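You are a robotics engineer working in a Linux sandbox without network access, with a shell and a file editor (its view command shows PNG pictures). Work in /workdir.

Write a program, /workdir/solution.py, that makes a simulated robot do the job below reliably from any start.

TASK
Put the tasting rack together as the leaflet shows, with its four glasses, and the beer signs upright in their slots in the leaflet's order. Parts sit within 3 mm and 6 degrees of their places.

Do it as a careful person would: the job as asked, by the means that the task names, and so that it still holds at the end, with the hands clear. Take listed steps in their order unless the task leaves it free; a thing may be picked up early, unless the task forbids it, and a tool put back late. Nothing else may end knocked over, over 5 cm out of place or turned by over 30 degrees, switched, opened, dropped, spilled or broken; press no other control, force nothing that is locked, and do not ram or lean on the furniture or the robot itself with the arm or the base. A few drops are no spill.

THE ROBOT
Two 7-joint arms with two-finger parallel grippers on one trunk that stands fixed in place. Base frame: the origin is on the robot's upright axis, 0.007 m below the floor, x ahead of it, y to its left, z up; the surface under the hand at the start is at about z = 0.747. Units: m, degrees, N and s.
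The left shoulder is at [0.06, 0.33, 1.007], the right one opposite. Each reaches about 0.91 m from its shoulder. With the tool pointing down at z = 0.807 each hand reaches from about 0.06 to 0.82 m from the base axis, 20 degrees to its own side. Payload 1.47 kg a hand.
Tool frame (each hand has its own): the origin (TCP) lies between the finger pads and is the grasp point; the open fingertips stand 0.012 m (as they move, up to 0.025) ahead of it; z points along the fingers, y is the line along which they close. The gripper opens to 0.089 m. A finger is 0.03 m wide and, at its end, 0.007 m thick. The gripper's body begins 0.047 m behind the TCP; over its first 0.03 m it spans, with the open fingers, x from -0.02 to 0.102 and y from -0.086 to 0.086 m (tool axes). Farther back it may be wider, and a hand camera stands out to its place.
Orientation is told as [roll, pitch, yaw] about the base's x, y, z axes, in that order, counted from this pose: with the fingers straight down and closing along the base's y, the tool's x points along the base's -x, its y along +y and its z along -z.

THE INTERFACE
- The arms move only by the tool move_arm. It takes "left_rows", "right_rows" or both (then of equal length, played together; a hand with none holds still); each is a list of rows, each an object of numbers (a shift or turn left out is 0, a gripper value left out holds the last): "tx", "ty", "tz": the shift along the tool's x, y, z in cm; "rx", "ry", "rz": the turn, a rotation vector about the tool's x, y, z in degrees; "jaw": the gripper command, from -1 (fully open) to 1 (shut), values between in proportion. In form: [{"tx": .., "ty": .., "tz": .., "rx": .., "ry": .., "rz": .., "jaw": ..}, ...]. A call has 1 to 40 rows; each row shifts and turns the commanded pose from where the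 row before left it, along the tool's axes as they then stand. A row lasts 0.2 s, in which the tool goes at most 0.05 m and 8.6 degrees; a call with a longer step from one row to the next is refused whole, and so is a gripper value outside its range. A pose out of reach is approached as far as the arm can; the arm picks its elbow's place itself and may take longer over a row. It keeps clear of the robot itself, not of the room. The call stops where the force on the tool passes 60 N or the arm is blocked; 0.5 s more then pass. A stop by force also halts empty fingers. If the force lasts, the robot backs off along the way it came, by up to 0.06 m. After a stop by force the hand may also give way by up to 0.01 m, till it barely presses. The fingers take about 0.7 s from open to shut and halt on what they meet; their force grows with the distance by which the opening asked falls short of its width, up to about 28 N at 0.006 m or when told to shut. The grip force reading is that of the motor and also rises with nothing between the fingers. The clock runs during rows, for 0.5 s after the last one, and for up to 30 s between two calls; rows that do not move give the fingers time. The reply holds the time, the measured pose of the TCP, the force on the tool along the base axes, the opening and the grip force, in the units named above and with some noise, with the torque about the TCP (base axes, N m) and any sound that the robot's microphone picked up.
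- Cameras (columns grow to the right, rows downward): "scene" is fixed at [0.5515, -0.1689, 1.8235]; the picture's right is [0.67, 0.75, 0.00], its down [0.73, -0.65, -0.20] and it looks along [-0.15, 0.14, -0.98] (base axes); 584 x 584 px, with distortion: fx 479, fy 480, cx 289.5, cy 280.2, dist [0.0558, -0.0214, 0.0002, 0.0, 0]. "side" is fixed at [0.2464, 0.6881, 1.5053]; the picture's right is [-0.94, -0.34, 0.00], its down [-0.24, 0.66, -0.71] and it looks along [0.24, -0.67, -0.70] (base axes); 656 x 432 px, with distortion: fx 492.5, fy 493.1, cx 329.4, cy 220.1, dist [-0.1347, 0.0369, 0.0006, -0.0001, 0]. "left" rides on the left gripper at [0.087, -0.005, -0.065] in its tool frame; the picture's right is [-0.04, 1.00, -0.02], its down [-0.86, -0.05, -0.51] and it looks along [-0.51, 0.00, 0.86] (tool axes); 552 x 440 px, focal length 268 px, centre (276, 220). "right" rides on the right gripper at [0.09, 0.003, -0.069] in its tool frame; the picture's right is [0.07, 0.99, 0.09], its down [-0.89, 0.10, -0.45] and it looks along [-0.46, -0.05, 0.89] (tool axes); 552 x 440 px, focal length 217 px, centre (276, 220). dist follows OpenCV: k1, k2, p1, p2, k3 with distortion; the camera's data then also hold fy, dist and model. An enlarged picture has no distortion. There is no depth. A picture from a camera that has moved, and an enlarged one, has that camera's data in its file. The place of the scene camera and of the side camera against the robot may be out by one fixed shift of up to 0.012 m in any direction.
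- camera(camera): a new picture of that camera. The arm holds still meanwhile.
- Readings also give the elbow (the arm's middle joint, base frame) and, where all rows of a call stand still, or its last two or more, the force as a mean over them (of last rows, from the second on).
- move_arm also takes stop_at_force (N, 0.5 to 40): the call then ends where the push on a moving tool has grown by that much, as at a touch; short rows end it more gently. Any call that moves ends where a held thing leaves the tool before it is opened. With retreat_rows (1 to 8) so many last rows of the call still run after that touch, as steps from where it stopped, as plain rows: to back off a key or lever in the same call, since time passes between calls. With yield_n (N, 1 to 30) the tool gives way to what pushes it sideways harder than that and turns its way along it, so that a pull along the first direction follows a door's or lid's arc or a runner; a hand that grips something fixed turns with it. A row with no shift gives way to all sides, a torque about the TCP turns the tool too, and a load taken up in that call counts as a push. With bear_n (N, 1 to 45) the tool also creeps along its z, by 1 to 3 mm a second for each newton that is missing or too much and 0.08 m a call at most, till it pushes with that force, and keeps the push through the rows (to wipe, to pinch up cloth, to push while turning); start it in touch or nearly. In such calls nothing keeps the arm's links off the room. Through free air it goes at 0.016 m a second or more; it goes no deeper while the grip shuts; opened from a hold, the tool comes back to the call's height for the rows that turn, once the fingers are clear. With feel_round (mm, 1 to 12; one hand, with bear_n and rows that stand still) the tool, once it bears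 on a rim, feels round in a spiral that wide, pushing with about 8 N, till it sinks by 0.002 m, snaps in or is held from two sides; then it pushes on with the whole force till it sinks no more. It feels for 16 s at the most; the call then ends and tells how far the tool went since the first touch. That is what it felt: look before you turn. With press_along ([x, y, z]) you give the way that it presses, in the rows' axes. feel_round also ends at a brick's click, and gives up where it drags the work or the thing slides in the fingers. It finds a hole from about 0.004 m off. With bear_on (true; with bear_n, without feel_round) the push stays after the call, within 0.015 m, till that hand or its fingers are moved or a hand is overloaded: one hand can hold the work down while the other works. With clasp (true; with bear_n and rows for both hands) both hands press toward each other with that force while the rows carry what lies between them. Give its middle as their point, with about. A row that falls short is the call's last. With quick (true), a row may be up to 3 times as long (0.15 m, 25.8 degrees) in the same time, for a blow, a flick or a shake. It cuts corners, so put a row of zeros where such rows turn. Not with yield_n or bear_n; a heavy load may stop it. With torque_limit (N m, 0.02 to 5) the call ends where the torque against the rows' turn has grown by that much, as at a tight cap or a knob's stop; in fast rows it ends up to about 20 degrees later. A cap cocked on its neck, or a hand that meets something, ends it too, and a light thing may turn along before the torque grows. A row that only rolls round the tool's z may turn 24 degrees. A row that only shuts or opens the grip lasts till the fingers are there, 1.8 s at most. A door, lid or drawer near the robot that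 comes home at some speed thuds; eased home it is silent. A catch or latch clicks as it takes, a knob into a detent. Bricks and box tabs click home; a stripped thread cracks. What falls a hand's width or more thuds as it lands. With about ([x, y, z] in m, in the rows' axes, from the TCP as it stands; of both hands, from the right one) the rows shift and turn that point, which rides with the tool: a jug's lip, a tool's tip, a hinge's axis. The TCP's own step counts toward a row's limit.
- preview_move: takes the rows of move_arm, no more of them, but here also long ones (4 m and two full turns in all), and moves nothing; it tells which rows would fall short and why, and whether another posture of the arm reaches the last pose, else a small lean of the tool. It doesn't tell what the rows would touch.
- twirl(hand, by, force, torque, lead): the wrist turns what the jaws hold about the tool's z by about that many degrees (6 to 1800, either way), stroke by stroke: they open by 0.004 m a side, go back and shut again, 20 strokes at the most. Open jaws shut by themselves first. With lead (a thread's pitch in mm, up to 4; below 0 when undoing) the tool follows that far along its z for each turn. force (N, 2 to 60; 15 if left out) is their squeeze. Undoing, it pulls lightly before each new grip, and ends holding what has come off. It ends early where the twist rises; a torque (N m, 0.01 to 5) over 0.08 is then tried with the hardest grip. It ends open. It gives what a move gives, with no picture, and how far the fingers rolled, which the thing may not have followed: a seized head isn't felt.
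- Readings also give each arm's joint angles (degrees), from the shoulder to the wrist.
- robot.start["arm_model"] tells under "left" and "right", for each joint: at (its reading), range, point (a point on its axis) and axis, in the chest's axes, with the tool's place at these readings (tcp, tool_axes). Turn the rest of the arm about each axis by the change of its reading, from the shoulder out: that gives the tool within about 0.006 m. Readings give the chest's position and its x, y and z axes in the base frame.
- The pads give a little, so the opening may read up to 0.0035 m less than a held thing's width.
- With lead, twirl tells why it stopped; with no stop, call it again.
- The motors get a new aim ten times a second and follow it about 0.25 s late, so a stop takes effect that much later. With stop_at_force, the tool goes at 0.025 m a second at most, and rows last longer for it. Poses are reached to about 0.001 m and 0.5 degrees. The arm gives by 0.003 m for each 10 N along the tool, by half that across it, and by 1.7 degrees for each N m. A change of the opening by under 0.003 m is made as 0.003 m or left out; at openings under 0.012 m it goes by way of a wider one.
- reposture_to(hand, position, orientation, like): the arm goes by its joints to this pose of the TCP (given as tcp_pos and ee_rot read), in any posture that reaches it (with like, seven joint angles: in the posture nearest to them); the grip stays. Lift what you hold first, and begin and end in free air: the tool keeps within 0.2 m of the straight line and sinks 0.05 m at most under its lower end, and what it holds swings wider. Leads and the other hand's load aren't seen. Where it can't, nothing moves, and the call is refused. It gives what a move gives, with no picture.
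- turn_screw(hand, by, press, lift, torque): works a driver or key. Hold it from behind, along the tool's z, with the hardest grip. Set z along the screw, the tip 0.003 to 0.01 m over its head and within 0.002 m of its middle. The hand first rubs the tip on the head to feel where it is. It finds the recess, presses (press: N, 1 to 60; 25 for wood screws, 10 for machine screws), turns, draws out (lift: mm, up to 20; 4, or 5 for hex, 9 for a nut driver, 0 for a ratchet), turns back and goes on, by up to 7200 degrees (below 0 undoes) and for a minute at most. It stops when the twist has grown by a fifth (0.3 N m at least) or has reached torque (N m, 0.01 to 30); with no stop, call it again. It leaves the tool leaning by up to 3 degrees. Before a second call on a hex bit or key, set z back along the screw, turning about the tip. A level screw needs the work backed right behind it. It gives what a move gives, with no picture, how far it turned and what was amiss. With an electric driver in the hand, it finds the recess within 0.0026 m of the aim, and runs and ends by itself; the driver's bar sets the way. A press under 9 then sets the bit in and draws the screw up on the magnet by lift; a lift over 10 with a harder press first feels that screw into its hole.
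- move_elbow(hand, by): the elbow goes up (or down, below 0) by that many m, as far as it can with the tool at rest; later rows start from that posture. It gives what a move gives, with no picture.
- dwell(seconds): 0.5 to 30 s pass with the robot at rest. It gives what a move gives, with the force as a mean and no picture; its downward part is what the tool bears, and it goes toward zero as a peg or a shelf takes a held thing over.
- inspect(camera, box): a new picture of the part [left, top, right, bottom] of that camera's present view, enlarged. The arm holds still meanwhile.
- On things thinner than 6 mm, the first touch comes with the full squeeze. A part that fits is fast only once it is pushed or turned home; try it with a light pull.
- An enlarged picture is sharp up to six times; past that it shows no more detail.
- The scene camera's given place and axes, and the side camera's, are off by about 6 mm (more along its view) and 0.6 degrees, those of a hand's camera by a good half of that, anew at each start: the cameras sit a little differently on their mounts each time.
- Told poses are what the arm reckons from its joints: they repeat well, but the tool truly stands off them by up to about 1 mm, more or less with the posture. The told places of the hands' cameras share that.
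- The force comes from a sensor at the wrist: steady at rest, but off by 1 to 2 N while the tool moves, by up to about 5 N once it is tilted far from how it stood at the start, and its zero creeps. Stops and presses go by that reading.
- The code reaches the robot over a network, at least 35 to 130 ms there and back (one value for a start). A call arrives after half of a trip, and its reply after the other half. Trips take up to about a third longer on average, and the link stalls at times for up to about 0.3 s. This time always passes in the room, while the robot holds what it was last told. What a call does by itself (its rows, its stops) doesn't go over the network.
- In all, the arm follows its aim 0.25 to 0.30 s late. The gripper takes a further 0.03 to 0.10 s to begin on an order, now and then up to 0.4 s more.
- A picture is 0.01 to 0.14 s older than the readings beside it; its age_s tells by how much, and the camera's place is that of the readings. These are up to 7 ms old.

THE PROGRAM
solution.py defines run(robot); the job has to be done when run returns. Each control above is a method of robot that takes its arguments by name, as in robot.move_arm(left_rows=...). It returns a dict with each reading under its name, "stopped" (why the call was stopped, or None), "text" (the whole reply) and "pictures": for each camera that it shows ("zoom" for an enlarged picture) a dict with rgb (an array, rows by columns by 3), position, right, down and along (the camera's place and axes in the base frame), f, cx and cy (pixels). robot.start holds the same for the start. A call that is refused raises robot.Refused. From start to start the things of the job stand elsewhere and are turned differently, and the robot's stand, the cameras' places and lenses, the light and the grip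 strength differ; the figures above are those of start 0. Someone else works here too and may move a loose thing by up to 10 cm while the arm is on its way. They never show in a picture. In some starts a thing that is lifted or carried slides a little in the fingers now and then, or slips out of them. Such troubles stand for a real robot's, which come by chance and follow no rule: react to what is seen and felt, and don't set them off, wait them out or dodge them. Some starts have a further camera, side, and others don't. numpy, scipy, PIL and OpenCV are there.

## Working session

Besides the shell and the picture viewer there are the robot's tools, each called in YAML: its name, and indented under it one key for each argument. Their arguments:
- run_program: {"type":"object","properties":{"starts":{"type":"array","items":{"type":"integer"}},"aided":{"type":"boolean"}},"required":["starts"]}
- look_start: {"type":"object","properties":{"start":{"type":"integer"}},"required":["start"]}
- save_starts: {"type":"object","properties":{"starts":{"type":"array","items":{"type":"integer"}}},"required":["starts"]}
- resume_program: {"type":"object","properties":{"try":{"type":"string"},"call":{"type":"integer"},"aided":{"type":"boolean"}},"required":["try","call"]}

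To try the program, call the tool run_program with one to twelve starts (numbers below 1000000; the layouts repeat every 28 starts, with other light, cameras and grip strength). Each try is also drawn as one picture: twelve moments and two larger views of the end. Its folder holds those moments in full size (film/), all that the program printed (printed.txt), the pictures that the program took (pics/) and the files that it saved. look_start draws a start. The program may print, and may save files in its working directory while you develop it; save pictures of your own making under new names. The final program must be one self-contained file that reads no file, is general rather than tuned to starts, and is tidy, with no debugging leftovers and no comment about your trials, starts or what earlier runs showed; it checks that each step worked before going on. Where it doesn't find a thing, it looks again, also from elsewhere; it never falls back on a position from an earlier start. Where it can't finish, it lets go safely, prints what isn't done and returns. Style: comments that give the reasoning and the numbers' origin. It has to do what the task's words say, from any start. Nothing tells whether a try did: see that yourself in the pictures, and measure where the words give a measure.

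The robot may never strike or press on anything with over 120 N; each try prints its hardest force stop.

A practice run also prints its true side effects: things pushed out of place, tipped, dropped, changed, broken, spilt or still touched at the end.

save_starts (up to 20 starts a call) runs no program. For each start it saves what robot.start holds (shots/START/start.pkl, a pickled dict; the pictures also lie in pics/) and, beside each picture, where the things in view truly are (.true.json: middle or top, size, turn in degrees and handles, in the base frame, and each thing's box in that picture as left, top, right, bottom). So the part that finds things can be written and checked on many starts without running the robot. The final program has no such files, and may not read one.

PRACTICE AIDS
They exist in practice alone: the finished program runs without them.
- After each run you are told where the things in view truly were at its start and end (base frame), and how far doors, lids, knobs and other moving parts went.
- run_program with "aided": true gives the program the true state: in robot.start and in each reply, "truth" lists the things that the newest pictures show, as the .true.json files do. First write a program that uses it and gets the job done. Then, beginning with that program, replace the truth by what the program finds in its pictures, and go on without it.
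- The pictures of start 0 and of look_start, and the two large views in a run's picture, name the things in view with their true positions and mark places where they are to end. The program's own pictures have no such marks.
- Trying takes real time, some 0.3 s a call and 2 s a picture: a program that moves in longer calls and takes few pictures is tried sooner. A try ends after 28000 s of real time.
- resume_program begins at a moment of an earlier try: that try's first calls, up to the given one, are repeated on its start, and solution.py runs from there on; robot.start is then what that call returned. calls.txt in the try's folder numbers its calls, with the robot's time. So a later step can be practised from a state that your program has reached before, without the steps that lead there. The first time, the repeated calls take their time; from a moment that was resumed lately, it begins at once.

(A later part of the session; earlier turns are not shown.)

```bash
cd /workdir && cat src/k_plan.py src/l_job.py
```

```text
# ---------------------------------------------------------------------------
# Choosing the hand, the hold and any stop on the way
# ---------------------------------------------------------------------------

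LET_GO = 0.004              # each finger opens this far to let go
DRAWN_BACK = shift(z=-0.07)  # takes leaning fingers out from under the rail

# How the hand may lean to reach under the rail: degrees about the tool's x and y.
LEANS = [(0, 0)] + [(0, side * tilt) for tilt in (15, 30, 45) for side in (-1, 1)] + [
    (side * tilt, 0) for tilt in (20, 35, 50) for side in (-1, 1)]

Leg = collections.namedtuple("Leg", "cost arm grasp source seat")


class Planner:
    """Plans how one part is moved. `failures` weighs against the arms and holds that have not worked for it."""

    def __init__(self, job, part, failures=()):
        failures = collections.Counter(failures)
        self.job, self.part, self.fallen = job, part, lean_of(part.T) > 10 * DEG
        grasps = part.grasps() + (part.fallen_grasps() if self.fallen else [])
        self.holds = list(itertools.product(job.arms, grasps))
        self.hold_costs = np.array([grasp.cost + failures[arm] + failures[arm, grasp.kind]
                                    for arm, grasp in self.holds])
        # Hands and parts come and go from above, so they have to stay out of the space under the rail.
        self.roofed = [] if part is job.rail else job.rail.space_below()
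        self.boxes = job.obstacles(part) + self.roofed
        self.hands, self.known_costs = {}, {}

    def room(self, tool, grasp, opened):
        """The least distance of the hand from the table and from all but the part, as it opens."""
        if (grasp.width, opened) not in self.hands:
            boxes = hand_boxes(np.eye(4), grasp.width + 2 * opened) + finger_boxes(np.eye(4), grasp.width)
            self.hands[grasp.width, opened] = skin(boxes)
        points = apply(tool, self.hands[grasp.width, opened]) + 0.003 * grasp.low * Z   # low tips are meant to touch
        return min(clearance(points, self.boxes), points[:, 2].min() - self.job.table_z)

    def pose_cost(self, arm, tool, grasp, opened):
        """The hand comes from above, so it leans by 60 degrees at most and closes about level."""
        slant = abs(tool[2, 1])
        if tool[2, 2] > -0.48 or slant > 0.6:
            return np.inf
        key = (arm, grasp.width, opened, *np.round(tool, 4).ravel())
        if key not in self.known_costs:
            strain = max(self.job.strain(arm, shift(z=rise) @ tool) for rise in (0.0, 0.06))
            room = self.room(tool, grasp, opened) if strain < np.inf else 0
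            self.known_costs[key] = 4 * slant + strain + max(1 - room / 0.005, 0) if room > MM else np.inf
        return self.known_costs[key]

    def taking(self, T):
        """For each hold, the cost of taking the part from this frame."""
        return self.hold_costs + [self.pose_cost(arm, T @ grasp.T, grasp, grasp.room)
                                  + 2 * norm((T @ grasp.T)[:3, 3] - arm.shoulder) for arm, grasp in self.holds]

    def putting(self, seat):
        """For each turn at which the part fits a seat and for each hold, the cost of putting it there."""
        frames = [seat.turned(degrees).T for degrees in self.part.TURNS]
        return np.array([[self.pose_cost(arm, T @ grasp.T, grasp, LET_GO) + 0.1 * norm(T[:3, 0] - self.part.T[:3, 0])
                          for arm, grasp in self.holds] for T in frames])

    def empty_holes(self):
        """The holes in the paddle and the block in which the part can wait."""
        job, part, holes = self.job, self.part, []
        if part in job.uprights:
            holes = [(job.paddle, (x, RACK_Y, 90)) for x in (-MORTISE_X, MORTISE_X)]
            holes += [(job.block, hole) for hole in STOCK[:2]]
        elif part in job.signs:
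            holes = [(job.paddle, (x, SLOT_Y, 0)) for x in STATIONS] + [(job.block, hole) for hole in STOCK[2:]]
        seats = [Seat(holder.at(x, y, 0, degrees), holder) for holder, (x, y, degrees) in holes]
        seats = [seat for seat in seats if all(norm(other.T[:3, 3] - seat.T[:3, 3]) > 0.025 for other in job.parts)]
        if part in job.signs and lean_of(part.T) > 100 * DEG:
            # No hand turns a sign over at one go, but it also fits a slot on its side.
            rise = shift(z=(SIGN[0] - SIGN[2]) / 2 * job.size.mm)
            rolls = rise @ part.about_middle(90 * Y), rise @ part.about_middle(-90 * Y), part.about_middle(180 * Y)
            seats += [Seat(seat.T @ roll, seat.holder) for seat in seats for roll in rolls]
        return seats

    def bare_spots(self, rest):
        """Roomy spots on the table, in handy places, at which the part can rest in this way."""
        points = at_height(GROUND, self.job.table_z)
        room = cv2.distanceTransform(self.job.bare_table(points).astype(np.uint8), cv2.DIST_L2, 3) * CELL
        seats = []
        for handy in ((0.5, -0.25), (0.5, 0.0), (0.5, 0.25)):
            spot = points.reshape(-1, 3)[(norm(GROUND - handy) - 6 * np.minimum(room, 0.08)).argmin()]
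            headings = range(0, 360 if rest.any() else 180, 45)
            seats += [Seat(self.part.resting(rest, spot, degrees)) for degrees in headings]
        return [seat for seat in seats if clearance(skin(self.part.bulk(seat.T)), self.boxes) > 0.012]

    def spare_spot(self):
        """Where the rail can lie while it has to make room: on the block beside the signs' slots, or on the table."""
        def cost(seat):
            points = skin(self.part.bulk(seat.T))
            fits = clearance(points + 0.012 * Z, self.boxes) > 0.01 and box_distance(points, self.job.table).max() < 0
            return (self.putting(seat) + self.hold_costs).min() if fits else np.inf

        on_block = [Seat(self.job.block.at(42, y, RAIL[2], 90)) for y in range(-60, 61, 30)]
        for seat in cheapest_first(on_block + self.bare_spots(0 * X), cost):
            return seat
        raise Impasse("there is no room to put the rail down")

    def stages(self):
        """Ever less steady places at which the part can be set down to be taken anew."""
        yield self.empty_holes()
        for rest in self.part.RESTS if self.fallen else self.part.RESTS[:1]:
            yield self.bare_spots(rest)

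    def cheapest_leg(self, seat, stops):
        """The first leg of the cheapest way to the seat by up to four of the stops (each a cost and a seat)."""
        ends = [seat] + [stop for _, stop in stops]
        putting = np.array([self.putting(end) for end in ends])
        leaving = np.reshape([cost + self.taking(stop.T) for cost, stop in stops], (-1, len(self.holds)))
        onward = np.r_[0, np.full(len(stops), np.inf)]  # from each end to the seat
        for _ in range(5):
            by_end = putting.min(1) + onward[:, None]
            onward[1:] = (leaving + by_end.min(0)).min(1)
        sources = self.part.alike()
        total = np.array([self.taking(source) for source in sources]) + by_end.min(0)
        source, hold = np.unravel_index(total.argmin(), total.shape)
        end = by_end[:, hold].argmin()
        return Leg(total.min(), *self.holds[hold], sources[source],
                   ends[end].turned(self.part.TURNS[putting[end, :, hold].argmin()]))

    def first_leg(self, seat):
        """The first leg of the best way to the seat: straight there, or else by way of stops. None if there is none."""
        strays = [sign for sign in self.job.signs if sign in self.job.others(self.part) and not sign.seat]
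        if clearance(skin(self.part.bulk(seat.T)), solids_of(strays)) < 0.002:
            raise Impasse(f"a sign lies in the {self.part.name}'s place")
        if clearance(skin(self.part.bulk()), self.roofed) < 0.002 and self.lies_low():
            return None
        stops, best = [], self.cheapest_leg(seat, [])
        for cost, stage in enumerate(self.stages(), 1):
            if best.cost < 4 + 2 * cost:                # a further stop could hardly be better
                break
            stops += [(cost, stop) for stop in stage]
            best = self.cheapest_leg(seat, stops)
        return best if best.cost < np.inf else None

    def lies_low(self):
        """Whether it is a flat part that has fallen to below the rail's level, as against onto it or into a hole."""
        return (self.fallen and isinstance(self.part, FlatPart)
                and self.part.corners().mean(0)[2] < self.job.rail.T[2, 3] - 0.015)

    def slides(self):
        """The level shifts by which a lying part gains room without running into anything; the best first."""
        points = skin(self.part.bulk())
        floor = points[:, 2].min() + 0.004
        higher = [(T, half) for T, half in self.job.obstacles(self.part) if T[2, 3] + np.abs(T[2, :3]) @ half > floor]
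        least, room = min(clearance(points, higher), 0.003) - MM, clearance(points, higher + self.roofed)

        def cost(way):
            free = all(clearance(points + share * way, higher) > least for share in np.linspace(0.2, 1, 5))
            on_table = box_distance(at_height((points + way)[:, :2], self.job.table_z), self.job.table).max() < 0
            gain = min(clearance(points + way, higher + self.roofed), 0.03) - room
            return 0.1 * norm(way) - gain if free and on_table and gain > 0.004 else np.inf

        return cheapest_first([way for length in (0.02, 0.035, 0.05) for way in ring(0 * Z, length)
                               @ self.job.paddle.T[:3, :3].T], cost)

    def presses(self):
        """The arms and poses that put the shut fingers' lowest edge just over the part's face; the best first."""
        part, options = self.part, []
        face = np.sign(part.T[2, 1]) * part.extent()[1] / 2 / part.size.mm
        for x, z, degrees, lean in itertools.product((0, -15, 15), (0, -8, 8, -15, 15), range(0, 360, 30), LEANS):
            tool = tool_pose(part.at(x, face, part.middle[2] + z)[:3, 3] + 0.005 * Z,
                             yaw_of(self.job.paddle.T) + degrees * DEG) @ turn(np.r_[lean, 0] * DEG)
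            tool = tool @ shift(*np.sign(tool[2, :2].round(3)) * (0.013, 0.006), -fingertip(0))
            options += [(arm, tool, np.hypot(x, z) / 15 + norm(lean) / 45) for arm in self.job.arms]
        return [option[:2] for option in cheapest_first(options, lambda option: self.job.strain(*option[:2]) + option[2])]

    def stroke(self):
        """How to slide a part that no hand can take into the open: an arm, its pose over the part, and a shift."""
        shut, opened = (skin(hand_boxes(np.eye(4), width) + finger_boxes(np.eye(4), 0.0)) for width in (0.0, OPEN))
        boxes = self.job.obstacles(self.part)

        def fits(tool):
            """The hand gets there and away along its fingers, from a pose at which it can open and rise."""
            return (clearance(apply(tool, shut) - 0.002 * Z, boxes) > 0.003
                    and clearance(apply(tool @ DRAWN_BACK, opened), self.boxes) > 0.003)

        if self.fallen and isinstance(self.part, FlatPart):
            presses = list(itertools.islice((press for press in self.presses() if fits(press[1])), 60))
            for way, (arm, tool) in itertools.product(self.slides(), presses):
                end = frame(way) @ tool
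                if self.job.strain(arm, end @ DRAWN_BACK) < np.inf and fits(frame(way / 2) @ tool) and fits(end):
                    return arm, tool, way
        raise Impasse(f"no hand can bring the {self.part.name} to its place")


# ---------------------------------------------------------------------------
# The job
# ---------------------------------------------------------------------------

# A hole has 1.3 mm of play, so after two misses the aim is varied in such steps (mm): mostly along
# the pads, where the hand's own camera judges worst.
NUDGES = ((0, 0), (0, 0), (1.3, 0), (-1.3, 0), (0, 1), (0, -1), (2.5, 0), (-2.5, 0))
CLOSE = spread(0.6, 0.6, 0.5, 0.6, 0.6, 0.6)           # a part that is right where it is expected


class Assembler(Surveyor):
    def __init__(self, robot):
        super().__init__(robot)
        self.strayed = set()                            # the paddle or the block, once it was missed
        self.places = {}                                # where each part belongs

    # -- measuring ----------------------------------------------------------

    def close_ups(self, points, margin, holder):
        """Pictures of the points from the hands, nearest first, each lined up on the holder if there is one."""
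        def distance(arm):
            return norm(self.rig.sight(arm.side).T[:3, 3] - points.mean(0))

        # A camera's aim is good to about 0.15 degrees: too little from afar, unless it can be lined up.
        views = [self.rig.close_up(arm.side, points, margin) for arm in sorted(self.arms, key=distance)
                 if in_sight(self.rig.sight(arm.side), points) > 0.2 and distance(arm) < (0.8 if holder else 0.42)]
        if holder:
            self.follow_holder(views, holder)
        return views

    def line_up(self, views, holder, prior):
        """Fit the holder, and each picture's own small error. Returns how well the worst picture then agrees."""
        # The rail hides much of the paddle, but its own edges then tie the pictures together.
        # It has 1.3 mm of play each way.
        rails = {part: spread(1, 1, 0.3, 0.3, 0.1, 0.25) for part in self.carry_along(holder) if part is self.rail}
        views = shaded(views, [box for glass in self.glasses for box in glass.bulk()], -0.004)   # glass bends the view
        for view in views:
            view.wobble.T = np.eye(4)
        fit(views, [holder], {holder: prior}, self.known)
        self.carry_along(holder)
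        for view in views:
            fit([view], [holder, *rails], {view.wobble: 3 * WOBBLE}, self.known)
        priors = {holder: spread(1.5, 1.5, 0, 0, 0, 0.4), **rails, **{view.wobble: WOBBLE for view in views}}
        fit(views, [holder, *rails], priors, self.known, search=False)
        shares = [support([view], body, self.known) for view in views for body in (holder, *rails)]
        self.carry_along(holder)
        return min((share for share, count in shares if count >= 12), default=1.0)

    def follow_holder(self, views, holder):
        """Measure where the paddle or the block lies now: they are loose, and a touch may shift them."""
        def agreement(mm):
            holder.T = before
            return self.line_up(views, holder, spread(mm, mm, 0, 0, 0, mm / 3))

        before, results = holder.T, []
        for mm in (0.6, 3, 7):
            results.append((agreement(mm) - 0.01 * mm, mm))   # a larger shift has to fit clearly better
            if results[-1][0] > 0.7:
                return
        if agreement(best_of(results)[1]) < 0.5:
            holder.T = before
            self.carry_along(holder)
            self.strayed.add(holder)
            raise Mishap(f"the {holder.name} is not where it was")

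    def measure(self, views, part, *loose):
        expected = part.T
        if self.settle(views, part, expected, np.minimum(loose[0], CLOSE), *loose) < 0.45:
            part.T = expected
            raise Mishap(f"the {part.name} is not where it should be")

    # -- handling -----------------------------------------------------------

    def over(self, tool, part):
        """The pose above a hold, in the plane of the pads, at which the hand can open fully."""
        way = unit(Z - tool[2, 1] * tool[:3, 1])
        points, boxes = skin(hand_boxes(tool, OPEN) + finger_boxes(tool, OPEN / 2)), self.obstacles(part)
        heights = np.arange(0.045, 0.12, 0.012)
        return frame(way * next((h for h in heights if clearance(points + h * way, boxes) > 0.004), heights[-1])) @ tool

    def pick(self, arm, part, grasp):
        self.travel(arm, self.over(part.T @ grasp.T, part), OPEN)
        views = self.close_ups(part.corners(), 0.04, part.seat and part.seat.holder)
        self.measure(views, part, part.doubt())
        goal = part.T @ grasp.T
        above = self.over(goal, part)
        self.go(arm, straight(arm.command, above, 0.005) + [above] * 3, grasp.width + 2 * grasp.room)
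        if grasp.low and abs(part.T[2, 1]) > 0.99:
            # A flat part is only a few mm thick, so the surface is felt for. The tips advance as they close.
            touched = arm.follow(straight(above, shift(z=-0.007) @ goal, 0.003), stop_at_force=3)
            advance = (fingertip(grasp.width) - fingertip(arm.width)) * -goal[2, 2]
            blocked = arm.tool[2, 3] > goal[2, 3] + 0.006   # the corners of leaning fingers touch up to 4 mm early
            self.go(arm, [shift(z=advance + 0.0006) @ arm.tool if touched else goal])
        else:
            blocked = arm.follow(straight(above, goal, 0.004), stop_at_force=6) and arm.tool[2, 3] > goal[2, 3] + 0.003
        if blocked:
            raise Mishap(f"the fingers met something on their way to the {part.name}")
        self.go(arm, [arm.command] * 3, 0.0)
        if not -0.005 < arm.width - grasp.width < 0.005 or arm.width < 0.0012:
            raise Mishap(f"the fingers closed to {arm.width / MM:.0f} mm on the {part.name}")
        arm.load, arm.in_hand, part.seat = part, inverse(arm.tool) @ part.T, None
        goal = arm.command
        if arm.follow(straight(goal, shift(z=part.DEPTH * self.size.mm / 2 + 0.014) @ goal, 0.005), stop_at_force=20):
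            arm.follow([arm.command] * 3, 0.0)          # a stop also halts fingers that have lost their hold
            if arm.load:
                arm.follow(straight(arm.command, goal, 0.003), stop_at_force=20)
            arm.load = None
            raise Mishap(f"the {part.name} did not come up")

    def aim(self, arm, part, seat):
        """Measure the held part against its hole, and bring it over that. Returns the tool's pose at the seat."""
        for _ in range(3):
            views = self.close_ups(np.r_[part.corners(), part.corners(seat.T)], 0.025, seat.holder)
            # Between the pads it can only slide in their plane and swing about the closing line.
            closing = np.abs(arm.in_hand[1, :3])
            slid = spread(*(4 - 3.4 * closing), *(0.8 + 5 * closing))
            self.measure(views, part, slid, 2.5 * slid)
            arm.in_hand = inverse(arm.tool) @ part.T
            home = seat.T @ inverse(arm.in_hand)
            if norm(home[:2, 3] - arm.tool[:2, 3]) < 0.004 and norm(six_of(inverse(home) @ arm.tool)[3:]) < 3 * DEG:
                break
            hover = part.hovering(home)
            self.go(arm, straight(arm.command, hover, 0.004) + [hover])
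        return home

    def insert(self, arm, part, seat):
        """Lower the part into its hole. It needs no push, so at any touch it is lifted and aimed anew."""
        self.travel(arm, shift(z=0.01) @ part.hovering(seat.T) @ inverse(arm.in_hand))   # it may slide down on the way
        # The hand's own camera looks along its pads, so a view across them adds the most.
        self.watch(arm.other, part.with_hole(seat), [arm.command], along=arm.command[:3, 1], inertia=1.5)
        entries = 0
        for along, across in NUDGES:
            home = self.aim(arm, part, seat)
            home = frame((along * np.cross(home[:3, 1], Z) + across * home[:3, 1]) * MM) @ home
            hover = part.hovering(home)
            self.go(arm, straight(arm.command, hover, 0.004) + [hover])
            arm.follow(straight(hover, shift(z=-0.0015) @ home, 0.002), stop_at_force=5)
            if not arm.load:
                raise Mishap(f"the {part.name} slipped out of the fingers")
            missing, depth = part.T[2, 3] - seat.T[2, 3], part.DEPTH * self.size.mm
            if missing < min(0.3 * depth, 0.005):       # the hole guides it from there
                return
            self.go(arm, straight(arm.command, hover, 0.005))
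            entries += missing < 0.5 * depth
            if entries == 2:                            # the aim was right twice, so the hold is what is wrong
                break
        raise Mishap(f"the {part.name} does not go in")

    def lower(self, arm, distance):
        """Lower the hand till what it holds touches."""
        arm.follow(straight(arm.command, shift(z=-distance) @ arm.command, 0.003), stop_at_force=3)

    def put(self, arm, part, seat):
        if seat.holder:
            self.insert(arm, part, seat)
        else:
            self.travel(arm, shift(z=0.025) @ seat.T @ inverse(arm.in_hand))
            self.lower(arm, 0.032)
        self.let_go(arm, part)

    def let_go(self, arm, part):
        """Open a little, as neighbours may stand close, rise, and open fully."""
        arm.load = None
        self.go(arm, [arm.command] * 3, arm.width + 2 * LET_GO + 0.002)
        self.go(arm, straight(arm.command, shift(z=0.01) @ self.over(arm.command, part), 0.01))
        self.go(arm, [arm.command] * 3, OPEN)

    def inspect(self, part, seat):
        self.measure(self.close_ups(part.corners(), 0.025, seat.holder), part, spread(1.5, 1.5, 2, 2, 2, 2))
        if seat.holder and part.sits_in(seat):
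            part.seat = Seat(part.T, seat.holder)

    def bring(self, part, leg):
        _, arm, grasp, part.T, seat = leg
        origin = part.seat or Seat(part.T)
        take, arrival = self.over(part.T @ grasp.T, part), part.hovering(seat.T) @ grasp.T
        # The way across may be low, or 0.2 m high to clear the glasses.
        high = [self.raised(arm, pose, self.table_z + 0.2) for pose in (take, arrival)]
        busy = arm.sweep(arm.command, take) + arm.sweep(*high) + arm.sweep(take, arrival)
        self.watch(arm.other, part.with_hole(seat), busy, along=arrival[:3, 1])
        self.pick(arm, part, grasp)
        try:
            self.put(arm, part, seat)
        finally:
            # A part that could not be fitted goes back: into its slot, or else just onto that place.
            for back in (origin, Seat(origin.T)):
                with contextlib.suppress(Mishap):
                    if arm.load:
                        self.put(arm, part, back)
        self.inspect(part, seat)

    def slide(self, part, arm, tool, way):
        """Draw a lying part along under the fingertips, which grip it better than the wood under it does."""
        self.travel(arm, tool @ DRAWN_BACK, 0.0)
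        if not arm.follow(straight(arm.command, tool, 0.005), stop_at_force=5):
            self.lower(arm, 0.012)
            pressed = shift(z=-0.0025) @ arm.command    # up to 1 mm of that is lost, the rest makes about 5 N
            arm.follow([pressed] * 2 + straight(pressed, frame(way) @ pressed, 0.003), stop_at_force=15)
            part.T = shift(*(arm.tool - pressed)[:2, 3]) @ part.T
        self.go(arm, straight(arm.command, arm.command @ DRAWN_BACK, 0.01))
        self.go(arm, [arm.command] * 3, OPEN)

    def free_hands(self):
        """Set down whatever is still held, and get the fingers out from among the things."""
        for arm in self.arms:
            part = arm.load
            if part:
                self.lower(arm, part.corners()[:, 2].min() - self.table_z + 0.01)
            if arm.width < OPEN - 0.003:
                with contextlib.suppress(Mishap):
                    self.let_go(arm, part)

    def install(self, part, seat, lost=False):
        """Bring a part into its seat; returns whether it sits there. After a mishap the things are found anew."""
        failures, origin, patience = collections.Counter(), part.T, 12
        while patience > 0:
            leg, waste = None, 5                        # where nothing was moved, another round finds little new
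            try:
                for holder in list(self.strayed):
                    self.find_again(holder)
                if lost:
                    self.locate(part, [origin, seat.T])
                    lost = False
                if part.sits_in(seat):
                    part.seat = Seat(part.T, seat.holder)
                    return True
                planner, origin = Planner(self, part, failures), part.T
                leg = planner.first_leg(seat)
                if leg:
                    waste = 1
                    self.bring(part, leg)
                else:
                    self.slide(part, *planner.stroke())
                    waste, lost = 1, True
            except Mishap as mishap:
                print(f"Looking again: {mishap}.")
                self.free_hands()
                lost = True
                if leg:
                    blame = 4.0 if isinstance(mishap, Impasse) else 0.3
                    failures.update({(leg.arm, leg.grasp.kind): blame, leg.arm: blame / 3})
            patience -= waste
        return False

    def dig_out(self, sign):
        """Take the rail off for a sign that it hides or hems in. The sign waits in the block till the rail is back."""
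        slot = next(seat for seat in Planner(self, sign).empty_holes() if seat.holder is self.block)
        freed = self.install(self.rail, Planner(self, self.rail).spare_spot()) and self.install(sign, slot, lost=True)
        return self.install(self.rail, self.places[self.rail]) and freed

    def install_all(self, places):
        """One of the leaflet's steps. A part that can't be got at is tried again when the others are out of its way."""
        places = dict(places)
        self.places.update(places)
        for part, seat in [place for place in places.items() if not self.install(*place)]:
            if not (self.install(part, seat, lost=True)
                    or part in self.signs and self.dig_out(part) and self.install(part, seat)):
                raise Mishap(f"the {part.name} could not be fitted")

    def find_again(self, holder):
        views = [self.look_round(at_height(holder.T[:2, 3], self.table_z)), self.rig.picture("scene")]
        self.search(holder.name, lambda newest: self.find_holder(newest, holder), views)
        self.strayed.remove(holder)

    # -- the leaflet's steps ------------------------------------------------

    def assemble(self):
        """Uprights, rail, signs, glasses. Far places come first, so that near ones can serve as stops."""
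        paddle = self.paddle

        def far_first(places):
            return sorted(places, key=lambda place: -norm(place[1].T[:3, 3] - self.block.T[:3, 3]))

        mortises = [Seat(paddle.at(x, RACK_Y, 0, 90), paddle) for x in (-MORTISE_X, MORTISE_X)]
        self.install_all(far_first(zip(self.uprights, mortises)))
        first, second = (upright.at(z=UPRIGHT[2] + RAIL[2])[:3, 3] for upright in self.uprights)
        across, on_rest = flat((first + second) / 2, np.arctan2(*(second - first)[1::-1])), self.rail.T[:3, 3]
        self.install_all([(self.rail, Seat(across, paddle))])
        self.map_rest([self.look_round(on_rest), self.rig.picture("scene")], on_rest)   # all of it shows now
        self.install_all(far_first(zip(self.signs, [Seat(paddle.at(x, SLOT_Y), paddle) for x in STATIONS])))
        # A glass is aimed at its place on the paddle. Its taper then centres the rail, which has a little play.
        self.install_all(zip(self.glasses, [Seat(paddle.at(x, RACK_Y), paddle) for x in STATIONS]))

    def seems_in_place(self, views, part):
        """Whether the pictures still show a part as it was put. What is out of their sight was checked then."""
        expected = part.T
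        share, count = support(views, part, self.known)
        confirmed = count < 12 or share > 0.55 or self.settle(views, part, expected, CLOSE) > 0.6
        part.T = expected
        return confirmed

    def review(self):
        """Draw both hands well back and look the rack over; whatever is not seen in its place is seen to."""
        for arm in self.arms:
            self.watch(arm, self.paddle.corners()[:8], [arm.other.command], stands=HIGH_STANDS)
        views = self.close_ups(np.concatenate([part.corners() for part in self.parts]), 0.02, self.paddle)
        # The rail hides the uprights, but it could not be in its place without them.
        amiss = [part for part in (self.rail, *self.signs, *self.glasses) if not self.seems_in_place(views, part)]
        for part in amiss:
            self.install(part, self.places[part], lost=True)
        return not amiss

    def unfinished(self):
        return [part.name for part in self.parts
                if not (part.seat and part in self.places and part.sits_in(self.places[part]))]


def run(robot):
    job = Assembler(robot)
    try:
        job.survey()
        job.assemble()
        if not job.review():
            job.review()
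    except (Mishap, robot.Refused) as mishap:
        print(f"Giving up: {mishap}.")
    finally:
        job.free_hands()
    missing = job.unfinished()
    print(f"Not in place: {', '.join(missing)}." if missing else "The rack is complete.")
```

```bash
cd /workdir && cat src/d_body.py src/h_move.py
```

```text
# ---------------------------------------------------------------------------
# The robot's own shape and reach
# ---------------------------------------------------------------------------

OPEN = 0.0888
FINGERS_DOWN = frame(rotation=np.diag([-1.0, 1.0, -1.0]))


def fingertip(width):
    """How far the tips stand ahead of the TCP: they swing on 55 mm links, from 12 to 25 mm."""
    return np.sqrt(0.055 ** 2 - (width / 2 - 0.009) ** 2) - 0.0299


def span(T, x, y, z):
    """The box (frame, half size) over these three ranges of a frame."""
    limits = np.array([x, y, z], float)
    return T @ frame(limits.mean(1)), np.abs(limits[:, 1] - limits[:, 0]) / 2


def finger_boxes(tool, width):
    """A finger in steps from its rounded tip: from and to (mm behind the tip), half its width, its thickness."""
    steps = np.array([(0, 3, 12, 7), (3, 16, 16, 7), (16, 38, 16, 12.5), (38, 49, 16, 24), (49, 100, 16, 42)]) * MM
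    tip = fingertip(width)
    return [span(tool, (-half, half), (side * width / 2, side * (width / 2 + thick)), (tip - far, tip - near))
            for side in (-1, 1) for near, far, half, thick in steps]


def palm_boxes(tool):
    """The gripper's body, which narrows toward the fingers."""
    return [span(tool, (-0.027, 0.027), (-0.05, 0.05), (-0.075, -0.044)),
            span(tool, (-0.04, 0.04), (-0.055, 0.055), (-0.16, -0.075))]


def hand_boxes(tool, width):
    """The gripper with the camera, its bracket and the wrist."""
    return finger_boxes(tool, width) + palm_boxes(tool) + [
        span(tool, (0.07, 0.115), (-0.024, 0.024), (-0.105, -0.05)),
        span(tool, (0.04, 0.09), (-0.012, 0.012), (-0.16, -0.09)),
        span(tool, (-0.045, 0.045), (-0.045, 0.045), (-0.3, -0.16))]


def skin(boxes):
    """Points on the faces of the boxes, closer together on small ones."""
    points = []
    for T, half in boxes:
        gap = max(half.max() / 3, 0.004)
        axes = [np.linspace(-1, 1, int(np.ceil(2 * h / gap)) + 1) for h in half]
        grid = np.stack(np.meshgrid(*axes), -1).reshape(-1, 3)
        points.append(apply(T, grid[np.abs(grid).max(1) == 1] * half))
    return np.concatenate(points)


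def box_distance(points, box):
    """Distance from a box, below 0 inside it."""
    beyond = np.abs(apply(inverse(box[0]), points)) - box[1]
    return norm(np.maximum(beyond, 0)) + np.minimum(beyond.max(-1), 0)


class Posture:
    """How an arm stands for a tool pose, with its elbow up unless the elbow is given.

    Link lengths are those of robot.start["arm_model"]. The arm's bulk is a chain of balls.
    """

    UPPER, FORE, WRIST_ASIDE, WRIST_BEHIND = 0.2977, 0.3512, 0.076, 0.247
    STRETCHED = 0.647
    HAND = (((0, 0, -0.11), 0.06), ((0, 0.04, -0.025), 0.05), ((0, -0.04, -0.025), 0.05), ((0.09, 0, -0.08), 0.04))

    def __init__(self, shoulder, tool, elbow=None):
        axis = tool[:3, 2]
        top = tool[:3, 3] - self.WRIST_BEHIND * axis
        back = shoulder - top
        for _ in range(3):                              # the wrist's offset follows the forearm
            aside = unit(back - dot(back, axis) * axis)
            wrist = top + self.WRIST_ASIDE * aside
            self.reach = norm(wrist - shoulder)
            way = unit(wrist - shoulder)
            ahead = (self.UPPER ** 2 - self.FORE ** 2 + self.reach ** 2) / (2 * self.reach)
            ahead = np.clip(ahead, -self.UPPER, self.UPPER)
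            raised = shoulder + ahead * way + np.sqrt(self.UPPER ** 2 - ahead ** 2) * unit(Z - way[2] * way)
            self.elbow = raised if elbow is None else elbow
            # The forearm's axis runs 13 degrees above the line from the wrist to the elbow.
            line = unit(self.elbow - wrist)
            back = line + np.tan(13 * DEG) * unit(way - dot(way, line) * line)
        self.bend = np.arccos(np.clip(-dot(unit(back), axis), -1, 1))
        # The last joint is at one stop or the other (0, 360 degrees) with the camera on the forearm's side.
        self.spin = np.arctan2(dot(aside, tool[:3, 1]), dot(aside, tool[:3, 0])) % (2 * np.pi)
        self.from_stop = abs(wrap(self.spin))
        self.folded_over = dot(aside, way) > 0.3
        out = unit(np.cross(self.elbow - shoulder, way)) * np.sign(shoulder[1])
        fore = wrist - self.elbow
        self.links = [(shoulder - 0.04 * out, 0.09), ((shoulder + self.elbow) / 2, 0.07), (self.elbow, 0.07),
                      (self.elbow - 0.06 * out, 0.06), (self.elbow + 0.06 * out, 0.06),
                      (self.elbow + 0.3 * fore + 0.06 * out, 0.06), (self.elbow + 0.35 * fore, 0.07),
                      (self.elbow + 0.68 * fore + 0.07 * out, 0.06), (wrist + 0.07 * out, 0.06),
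                      (wrist, 0.06), (top, 0.055), (top + 0.07 * axis, 0.045)]
        hand = [(apply(tool, centre), radius) for centre, radius in self.HAND]
        self.centres, self.radii = (np.array(column) for column in zip(*self.links, *hand))

    def boxes(self):
        return [(frame(centre), np.full(3, radius)) for centre, radius in self.links]

    def gap(self, other):
        """The least distance between two arms."""
        return (norm(self.centres[:, None] - other.centres) - self.radii[:, None] - other.radii).min()

    def possible(self):
        """Short of full stretch and full fold, a straight wrist and the last joint's stop."""
        return (0.22 < self.reach < self.STRETCHED - 0.009 and self.bend > 15 * DEG and self.from_stop > 25 * DEG
                and not self.folded_over)


# ---------------------------------------------------------------------------
# Moving about without touching anything
# ---------------------------------------------------------------------------

# Where a hand may stand to look at a spot: how far short of it, and how high over the table.
LOW_STANDS = ((0.0, 0.22), (0.1, 0.2), (0.2, 0.19), (0.27, 0.22), (0.35, 0.27), (0.45, 0.33), (0.55, 0.33))
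HIGH_STANDS = ((-0.03, 0.3), (0.04, 0.3), (0.11, 0.3), (0.2, 0.3), (0.3, 0.3))
# Where else it may wait: how far ahead, out to its own side and over the table, and how turned (degrees).
PARKING = list(itertools.product((0.3, 0.4, 0.5, 0.6), (0.25, 0.35, 0.47), (0.28, 0.4), (90, 180, 270)))


class Mover:
    """Plans free motion among the things that are known so far."""

    ARM_GAP = 0.03

    def __init__(self, robot):
        self.rig = Rig(robot)
        self.arms = list(self.rig.arms.values())
        self.known = []
        self.table, self.table_z = None, TABLE_ABOUT

    def others(self, *bodies):
        return [body for body in self.known if body not in bodies]

    def obstacles(self, *without):
        return [box for body in self.others(*without) for box in body.bulk()]

    def wall_room(self, posture):
        """How far the arm's moving links stay inside the table's far and side edges, where walls may stand."""
        local = apply(inverse(self.table[0]), posture.centres[2:])
        inside = np.minimum(self.table[1][0] - local[:, 0], self.table[1][1] - np.abs(local[:, 1]))
        return (inside - posture.radii[2:]).min()

    def strain(self, arm, tool):
        """How awkward a pose is: near a wall, near a joint's limit, or on the other arm's side."""
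        posture = Posture(arm.shoulder, tool)
        if not posture.possible():
            return np.inf
        room = self.wall_room(posture)
        return (max(0.025 - room, 0) / 0.02 + 30 * (room < 0.003)
                + max(posture.reach - 0.6, 0) / 0.04 + max(0.3 - posture.reach, 0) / 0.08
                + max(50 * DEG - posture.from_stop, 0) / (15 * DEG) + max(35 * DEG - posture.bend, 0) / (20 * DEG)
                + max(-arm.outward * tool[1, 3], 0) / 0.2)

    def raised(self, arm, tool, height):
        """A pose lifted to this height, and drawn toward the shoulder as far as the arm's reach then demands."""
        if height < tool[2, 3] + MM:
            return tool
        tool, inward = shift(z=height - tool[2, 3]) @ tool, unit((arm.shoulder - tool[:3, 3]) * (1, 1, 0))
        for _ in range(3):
            tool = frame(inward * max(Posture(arm.shoulder, tool).reach + 0.004 - Posture.STRETCHED, 0)) @ tool
        return tool

    def route(self, arm, goal):
        """Up, across and down to `goal`, just high enough to clear everything; None if no height does."""
        start = arm.command
        bulk = skin(hand_boxes(np.eye(4), arm.width) + (arm.load.bulk(arm.in_hand) if arm.load else []))
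        boxes = self.obstacles(arm.load)
        # A loose glass may have been moved since it was seen, so its surroundings are avoided where reach allows.
        around = [span(frame(body.T[:3, 3]), (-0.13, 0.13), (-0.13, 0.13), (0, GLASS[2] * body.size.mm))
                  for body in self.others(arm.load) if body.name == "glass" and not body.seat]

        def climb_is_free(low, high):
            """Straight up is how the hand got there. On a slant, it must not come nearer to anything."""
            least = min(clearance(apply(low, bulk), boxes) - MM, 0.008)
            return norm(high[:2, 3] - low[:2, 3]) < MM or all(
                clearance(apply(pose, bulk), boxes) > least for pose in straight(low, high, 0.01))

        # The way bows where the elbow would else fold back into a wall, or swing out as the wrist comes straight.
        for bow, avoided, rise in itertools.product((0, 0.5, 1), (boxes + around, boxes), np.arange(0, 0.3, 0.02)):
            up, over = (self.raised(arm, T, min(start[2, 3], goal[2, 3]) + rise) for T in (start, goal))
            across = arm.sweep(up, over, bow)
            # The margin covers half the distance between two rows.
            if not all(clearance(apply(pose, bulk), avoided) > 0.023 for pose in [up] + across[::-1]):
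                continue
            postures = [Posture(arm.shoulder, pose) for pose in (start, goal, up, *across)]
            rooms, bends = zip(*((self.wall_room(posture), posture.bend) for posture in postures))
            if (min(rooms) > min(*rooms[:2], 0.003) - 0.003 and min(bends) > min(*bends[:2], 28 * DEG) - 7 * DEG
                    and all(posture.reach < Posture.STRETCHED + 0.005 for posture in postures[2:])
                    and climb_is_free(start, up) and climb_is_free(goal, over)):
                return ([] if up is start else arm.sweep(start, up)) + across + (
                    [goal] if over is goal else arm.sweep(over, goal))
        return None

    def passes(self, arm, poses, postures):
        """Whether the arm, at each of these poses, keeps off each of the other arm's postures."""
        own = [Posture(arm.shoulder, pose) for pose in poses]
        return all(a.gap(b) > self.ARM_GAP for a in own for b in postures)

    def go(self, arm, poses, width=None):
        load = arm.load
        stop = arm.follow(poses, width)
        if load and not arm.load:
            raise Mishap(f"the {load.name} slipped out of the fingers")
        if stop:
            raise Impasse(f"the {arm.side} arm stopped: {stop}")

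    def untwist(self, arm, tolerated=15):
        """Bring an arm's elbow up. The hand strays by about 1 cm for each step of that."""
        postures = arm.untwisting(tolerated)
        bulk = skin(hand_boxes(arm.tool, arm.width) + (arm.load.bulk() if arm.load else []))
        if postures and clearance(bulk, self.obstacles(arm.load)) > 0.011 * len(postures):
            with contextlib.suppress(arm.robot.Refused):
                for joints in postures:
                    arm.reposture(joints)

    def roam(self, arm, path, width):
        """Follow a free path, with a halt to bring the elbow up wherever it would drift far, or too near a wall."""
        def drifted(pose, joints):
            room, best = (self.wall_room(Posture(arm.shoulder, pose, elbow))
                          for elbow in (arm.chain(joints)[1][3, 0], None))
            return room < min(best - 0.006, 0.01) or abs(joints[2]) > max(abs(arm.joints[2]) + 20, 40)

        while path:
            count = next((k for k, far in enumerate(map(drifted, path, arm.foresee(path))) if far and k), len(path))
            self.go(arm, path[:count], width)
            path = path[count:]
            if path:
                self.untwist(arm, tolerated=2)

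    def travel(self, arm, goal, width=None):
        """Bring a hand to `goal`; the other one makes way first if it has to."""
        if not arm.load:
            self.untwist(arm)
        path = self.route(arm, goal)
        if path is None:
            raise Impasse(f"no free way for the {arm.side} hand")
        if not self.passes(arm, path[::-2], [arm.other.posture]):
            self.watch(arm.other, arm.other.command[None, :3, 3], path, need=0.0)
        self.roam(arm, path, width)

    def watch(self, arm, points, busy, need=8.0, stands=LOW_STANDS, along=0 * Z, inertia=0.2):
        """Put an idle hand where it sees the points and is clear of the other hand's poses `busy`.

        `need` weighs the view against the arm's strain; `inertia` is what any move has to gain.
        A line of sight `along` that direction is preferred.
        """
        self.untwist(arm)
        other, target = arm.other, points.mean(0)
        postures = [other.posture] + [Posture(other.shoulder, pose) for pose in busy[::-2]]
        screens = hand_boxes(busy[-1], other.width) + postures[1].boxes() + solids_of(self.others(other.load))
        options = [arm.command]
        for x, y, high, spin in PARKING:
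            place = np.array([x, arm.outward * y, self.table_z + high])
            options.append(tool_pose(place, arm.bearing(place) + spin * DEG))
        for degrees, (away, high) in itertools.product(range(0, 360, 15), stands):
            heading = np.array([np.cos(degrees * DEG), np.sin(degrees * DEG)])
            options.append(tool_pose([*(target[:2] - away * heading), self.table_z + high], degrees * DEG))

        def cost(tool):
            effort = self.strain(arm, tool)
            if effort == np.inf or tool[0, 3] < 0.27 or not self.passes(arm, [tool], postures):
                return np.inf
            sight = self.rig.sight(arm.side, tool)
            turning = abs(Posture(arm.shoulder, tool).spin - arm.posture.spin)
            line = sight.T[:3, 3] - target
            view = 1 - in_sight(sight, points, screens) + norm(line) - 0.5 * abs(unit(line) @ along)
            return (effort + need * view
                    + norm(tool[:3, 3] - arm.command[:3, 3]) + 0.05 * turning + inertia * (tool is not arm.command))

        for tool in cheapest_first(options, cost):
            if tool is arm.command:
                return
            path = self.route(arm, tool)
            # Arms that stand close already may part, so only a further approach rules a way out.
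            least = min(self.ARM_GAP, Posture(arm.shoulder, arm.command).gap(other.posture) - 0.01)
            if path and all(Posture(arm.shoulder, pose).gap(other.posture) > least for pose in path):
                self.roam(arm, path, OPEN)
                return
        raise Impasse(f"no place for the {arm.side} hand to wait")


def clearance(points, boxes):
    """The least distance of the points from the boxes, as far as it is under 5 cm."""
    least, low, high = 0.05, points.min(0), points.max(0)
    for T, half in boxes:
        extent = np.abs(T[:3, :3]) @ half + max(least, 0)
        if ((T[:3, 3] + extent > low) & (T[:3, 3] - extent < high)).all():
            least = min(least, box_distance(points, (T, half)).min())
    return least


def cheapest_first(options, cost):
    """The options whose cost is finite, in its order."""
    costs = [cost(option) for option in options]
    return [options[k] for k in np.argsort(costs) if costs[k] < np.inf]
```

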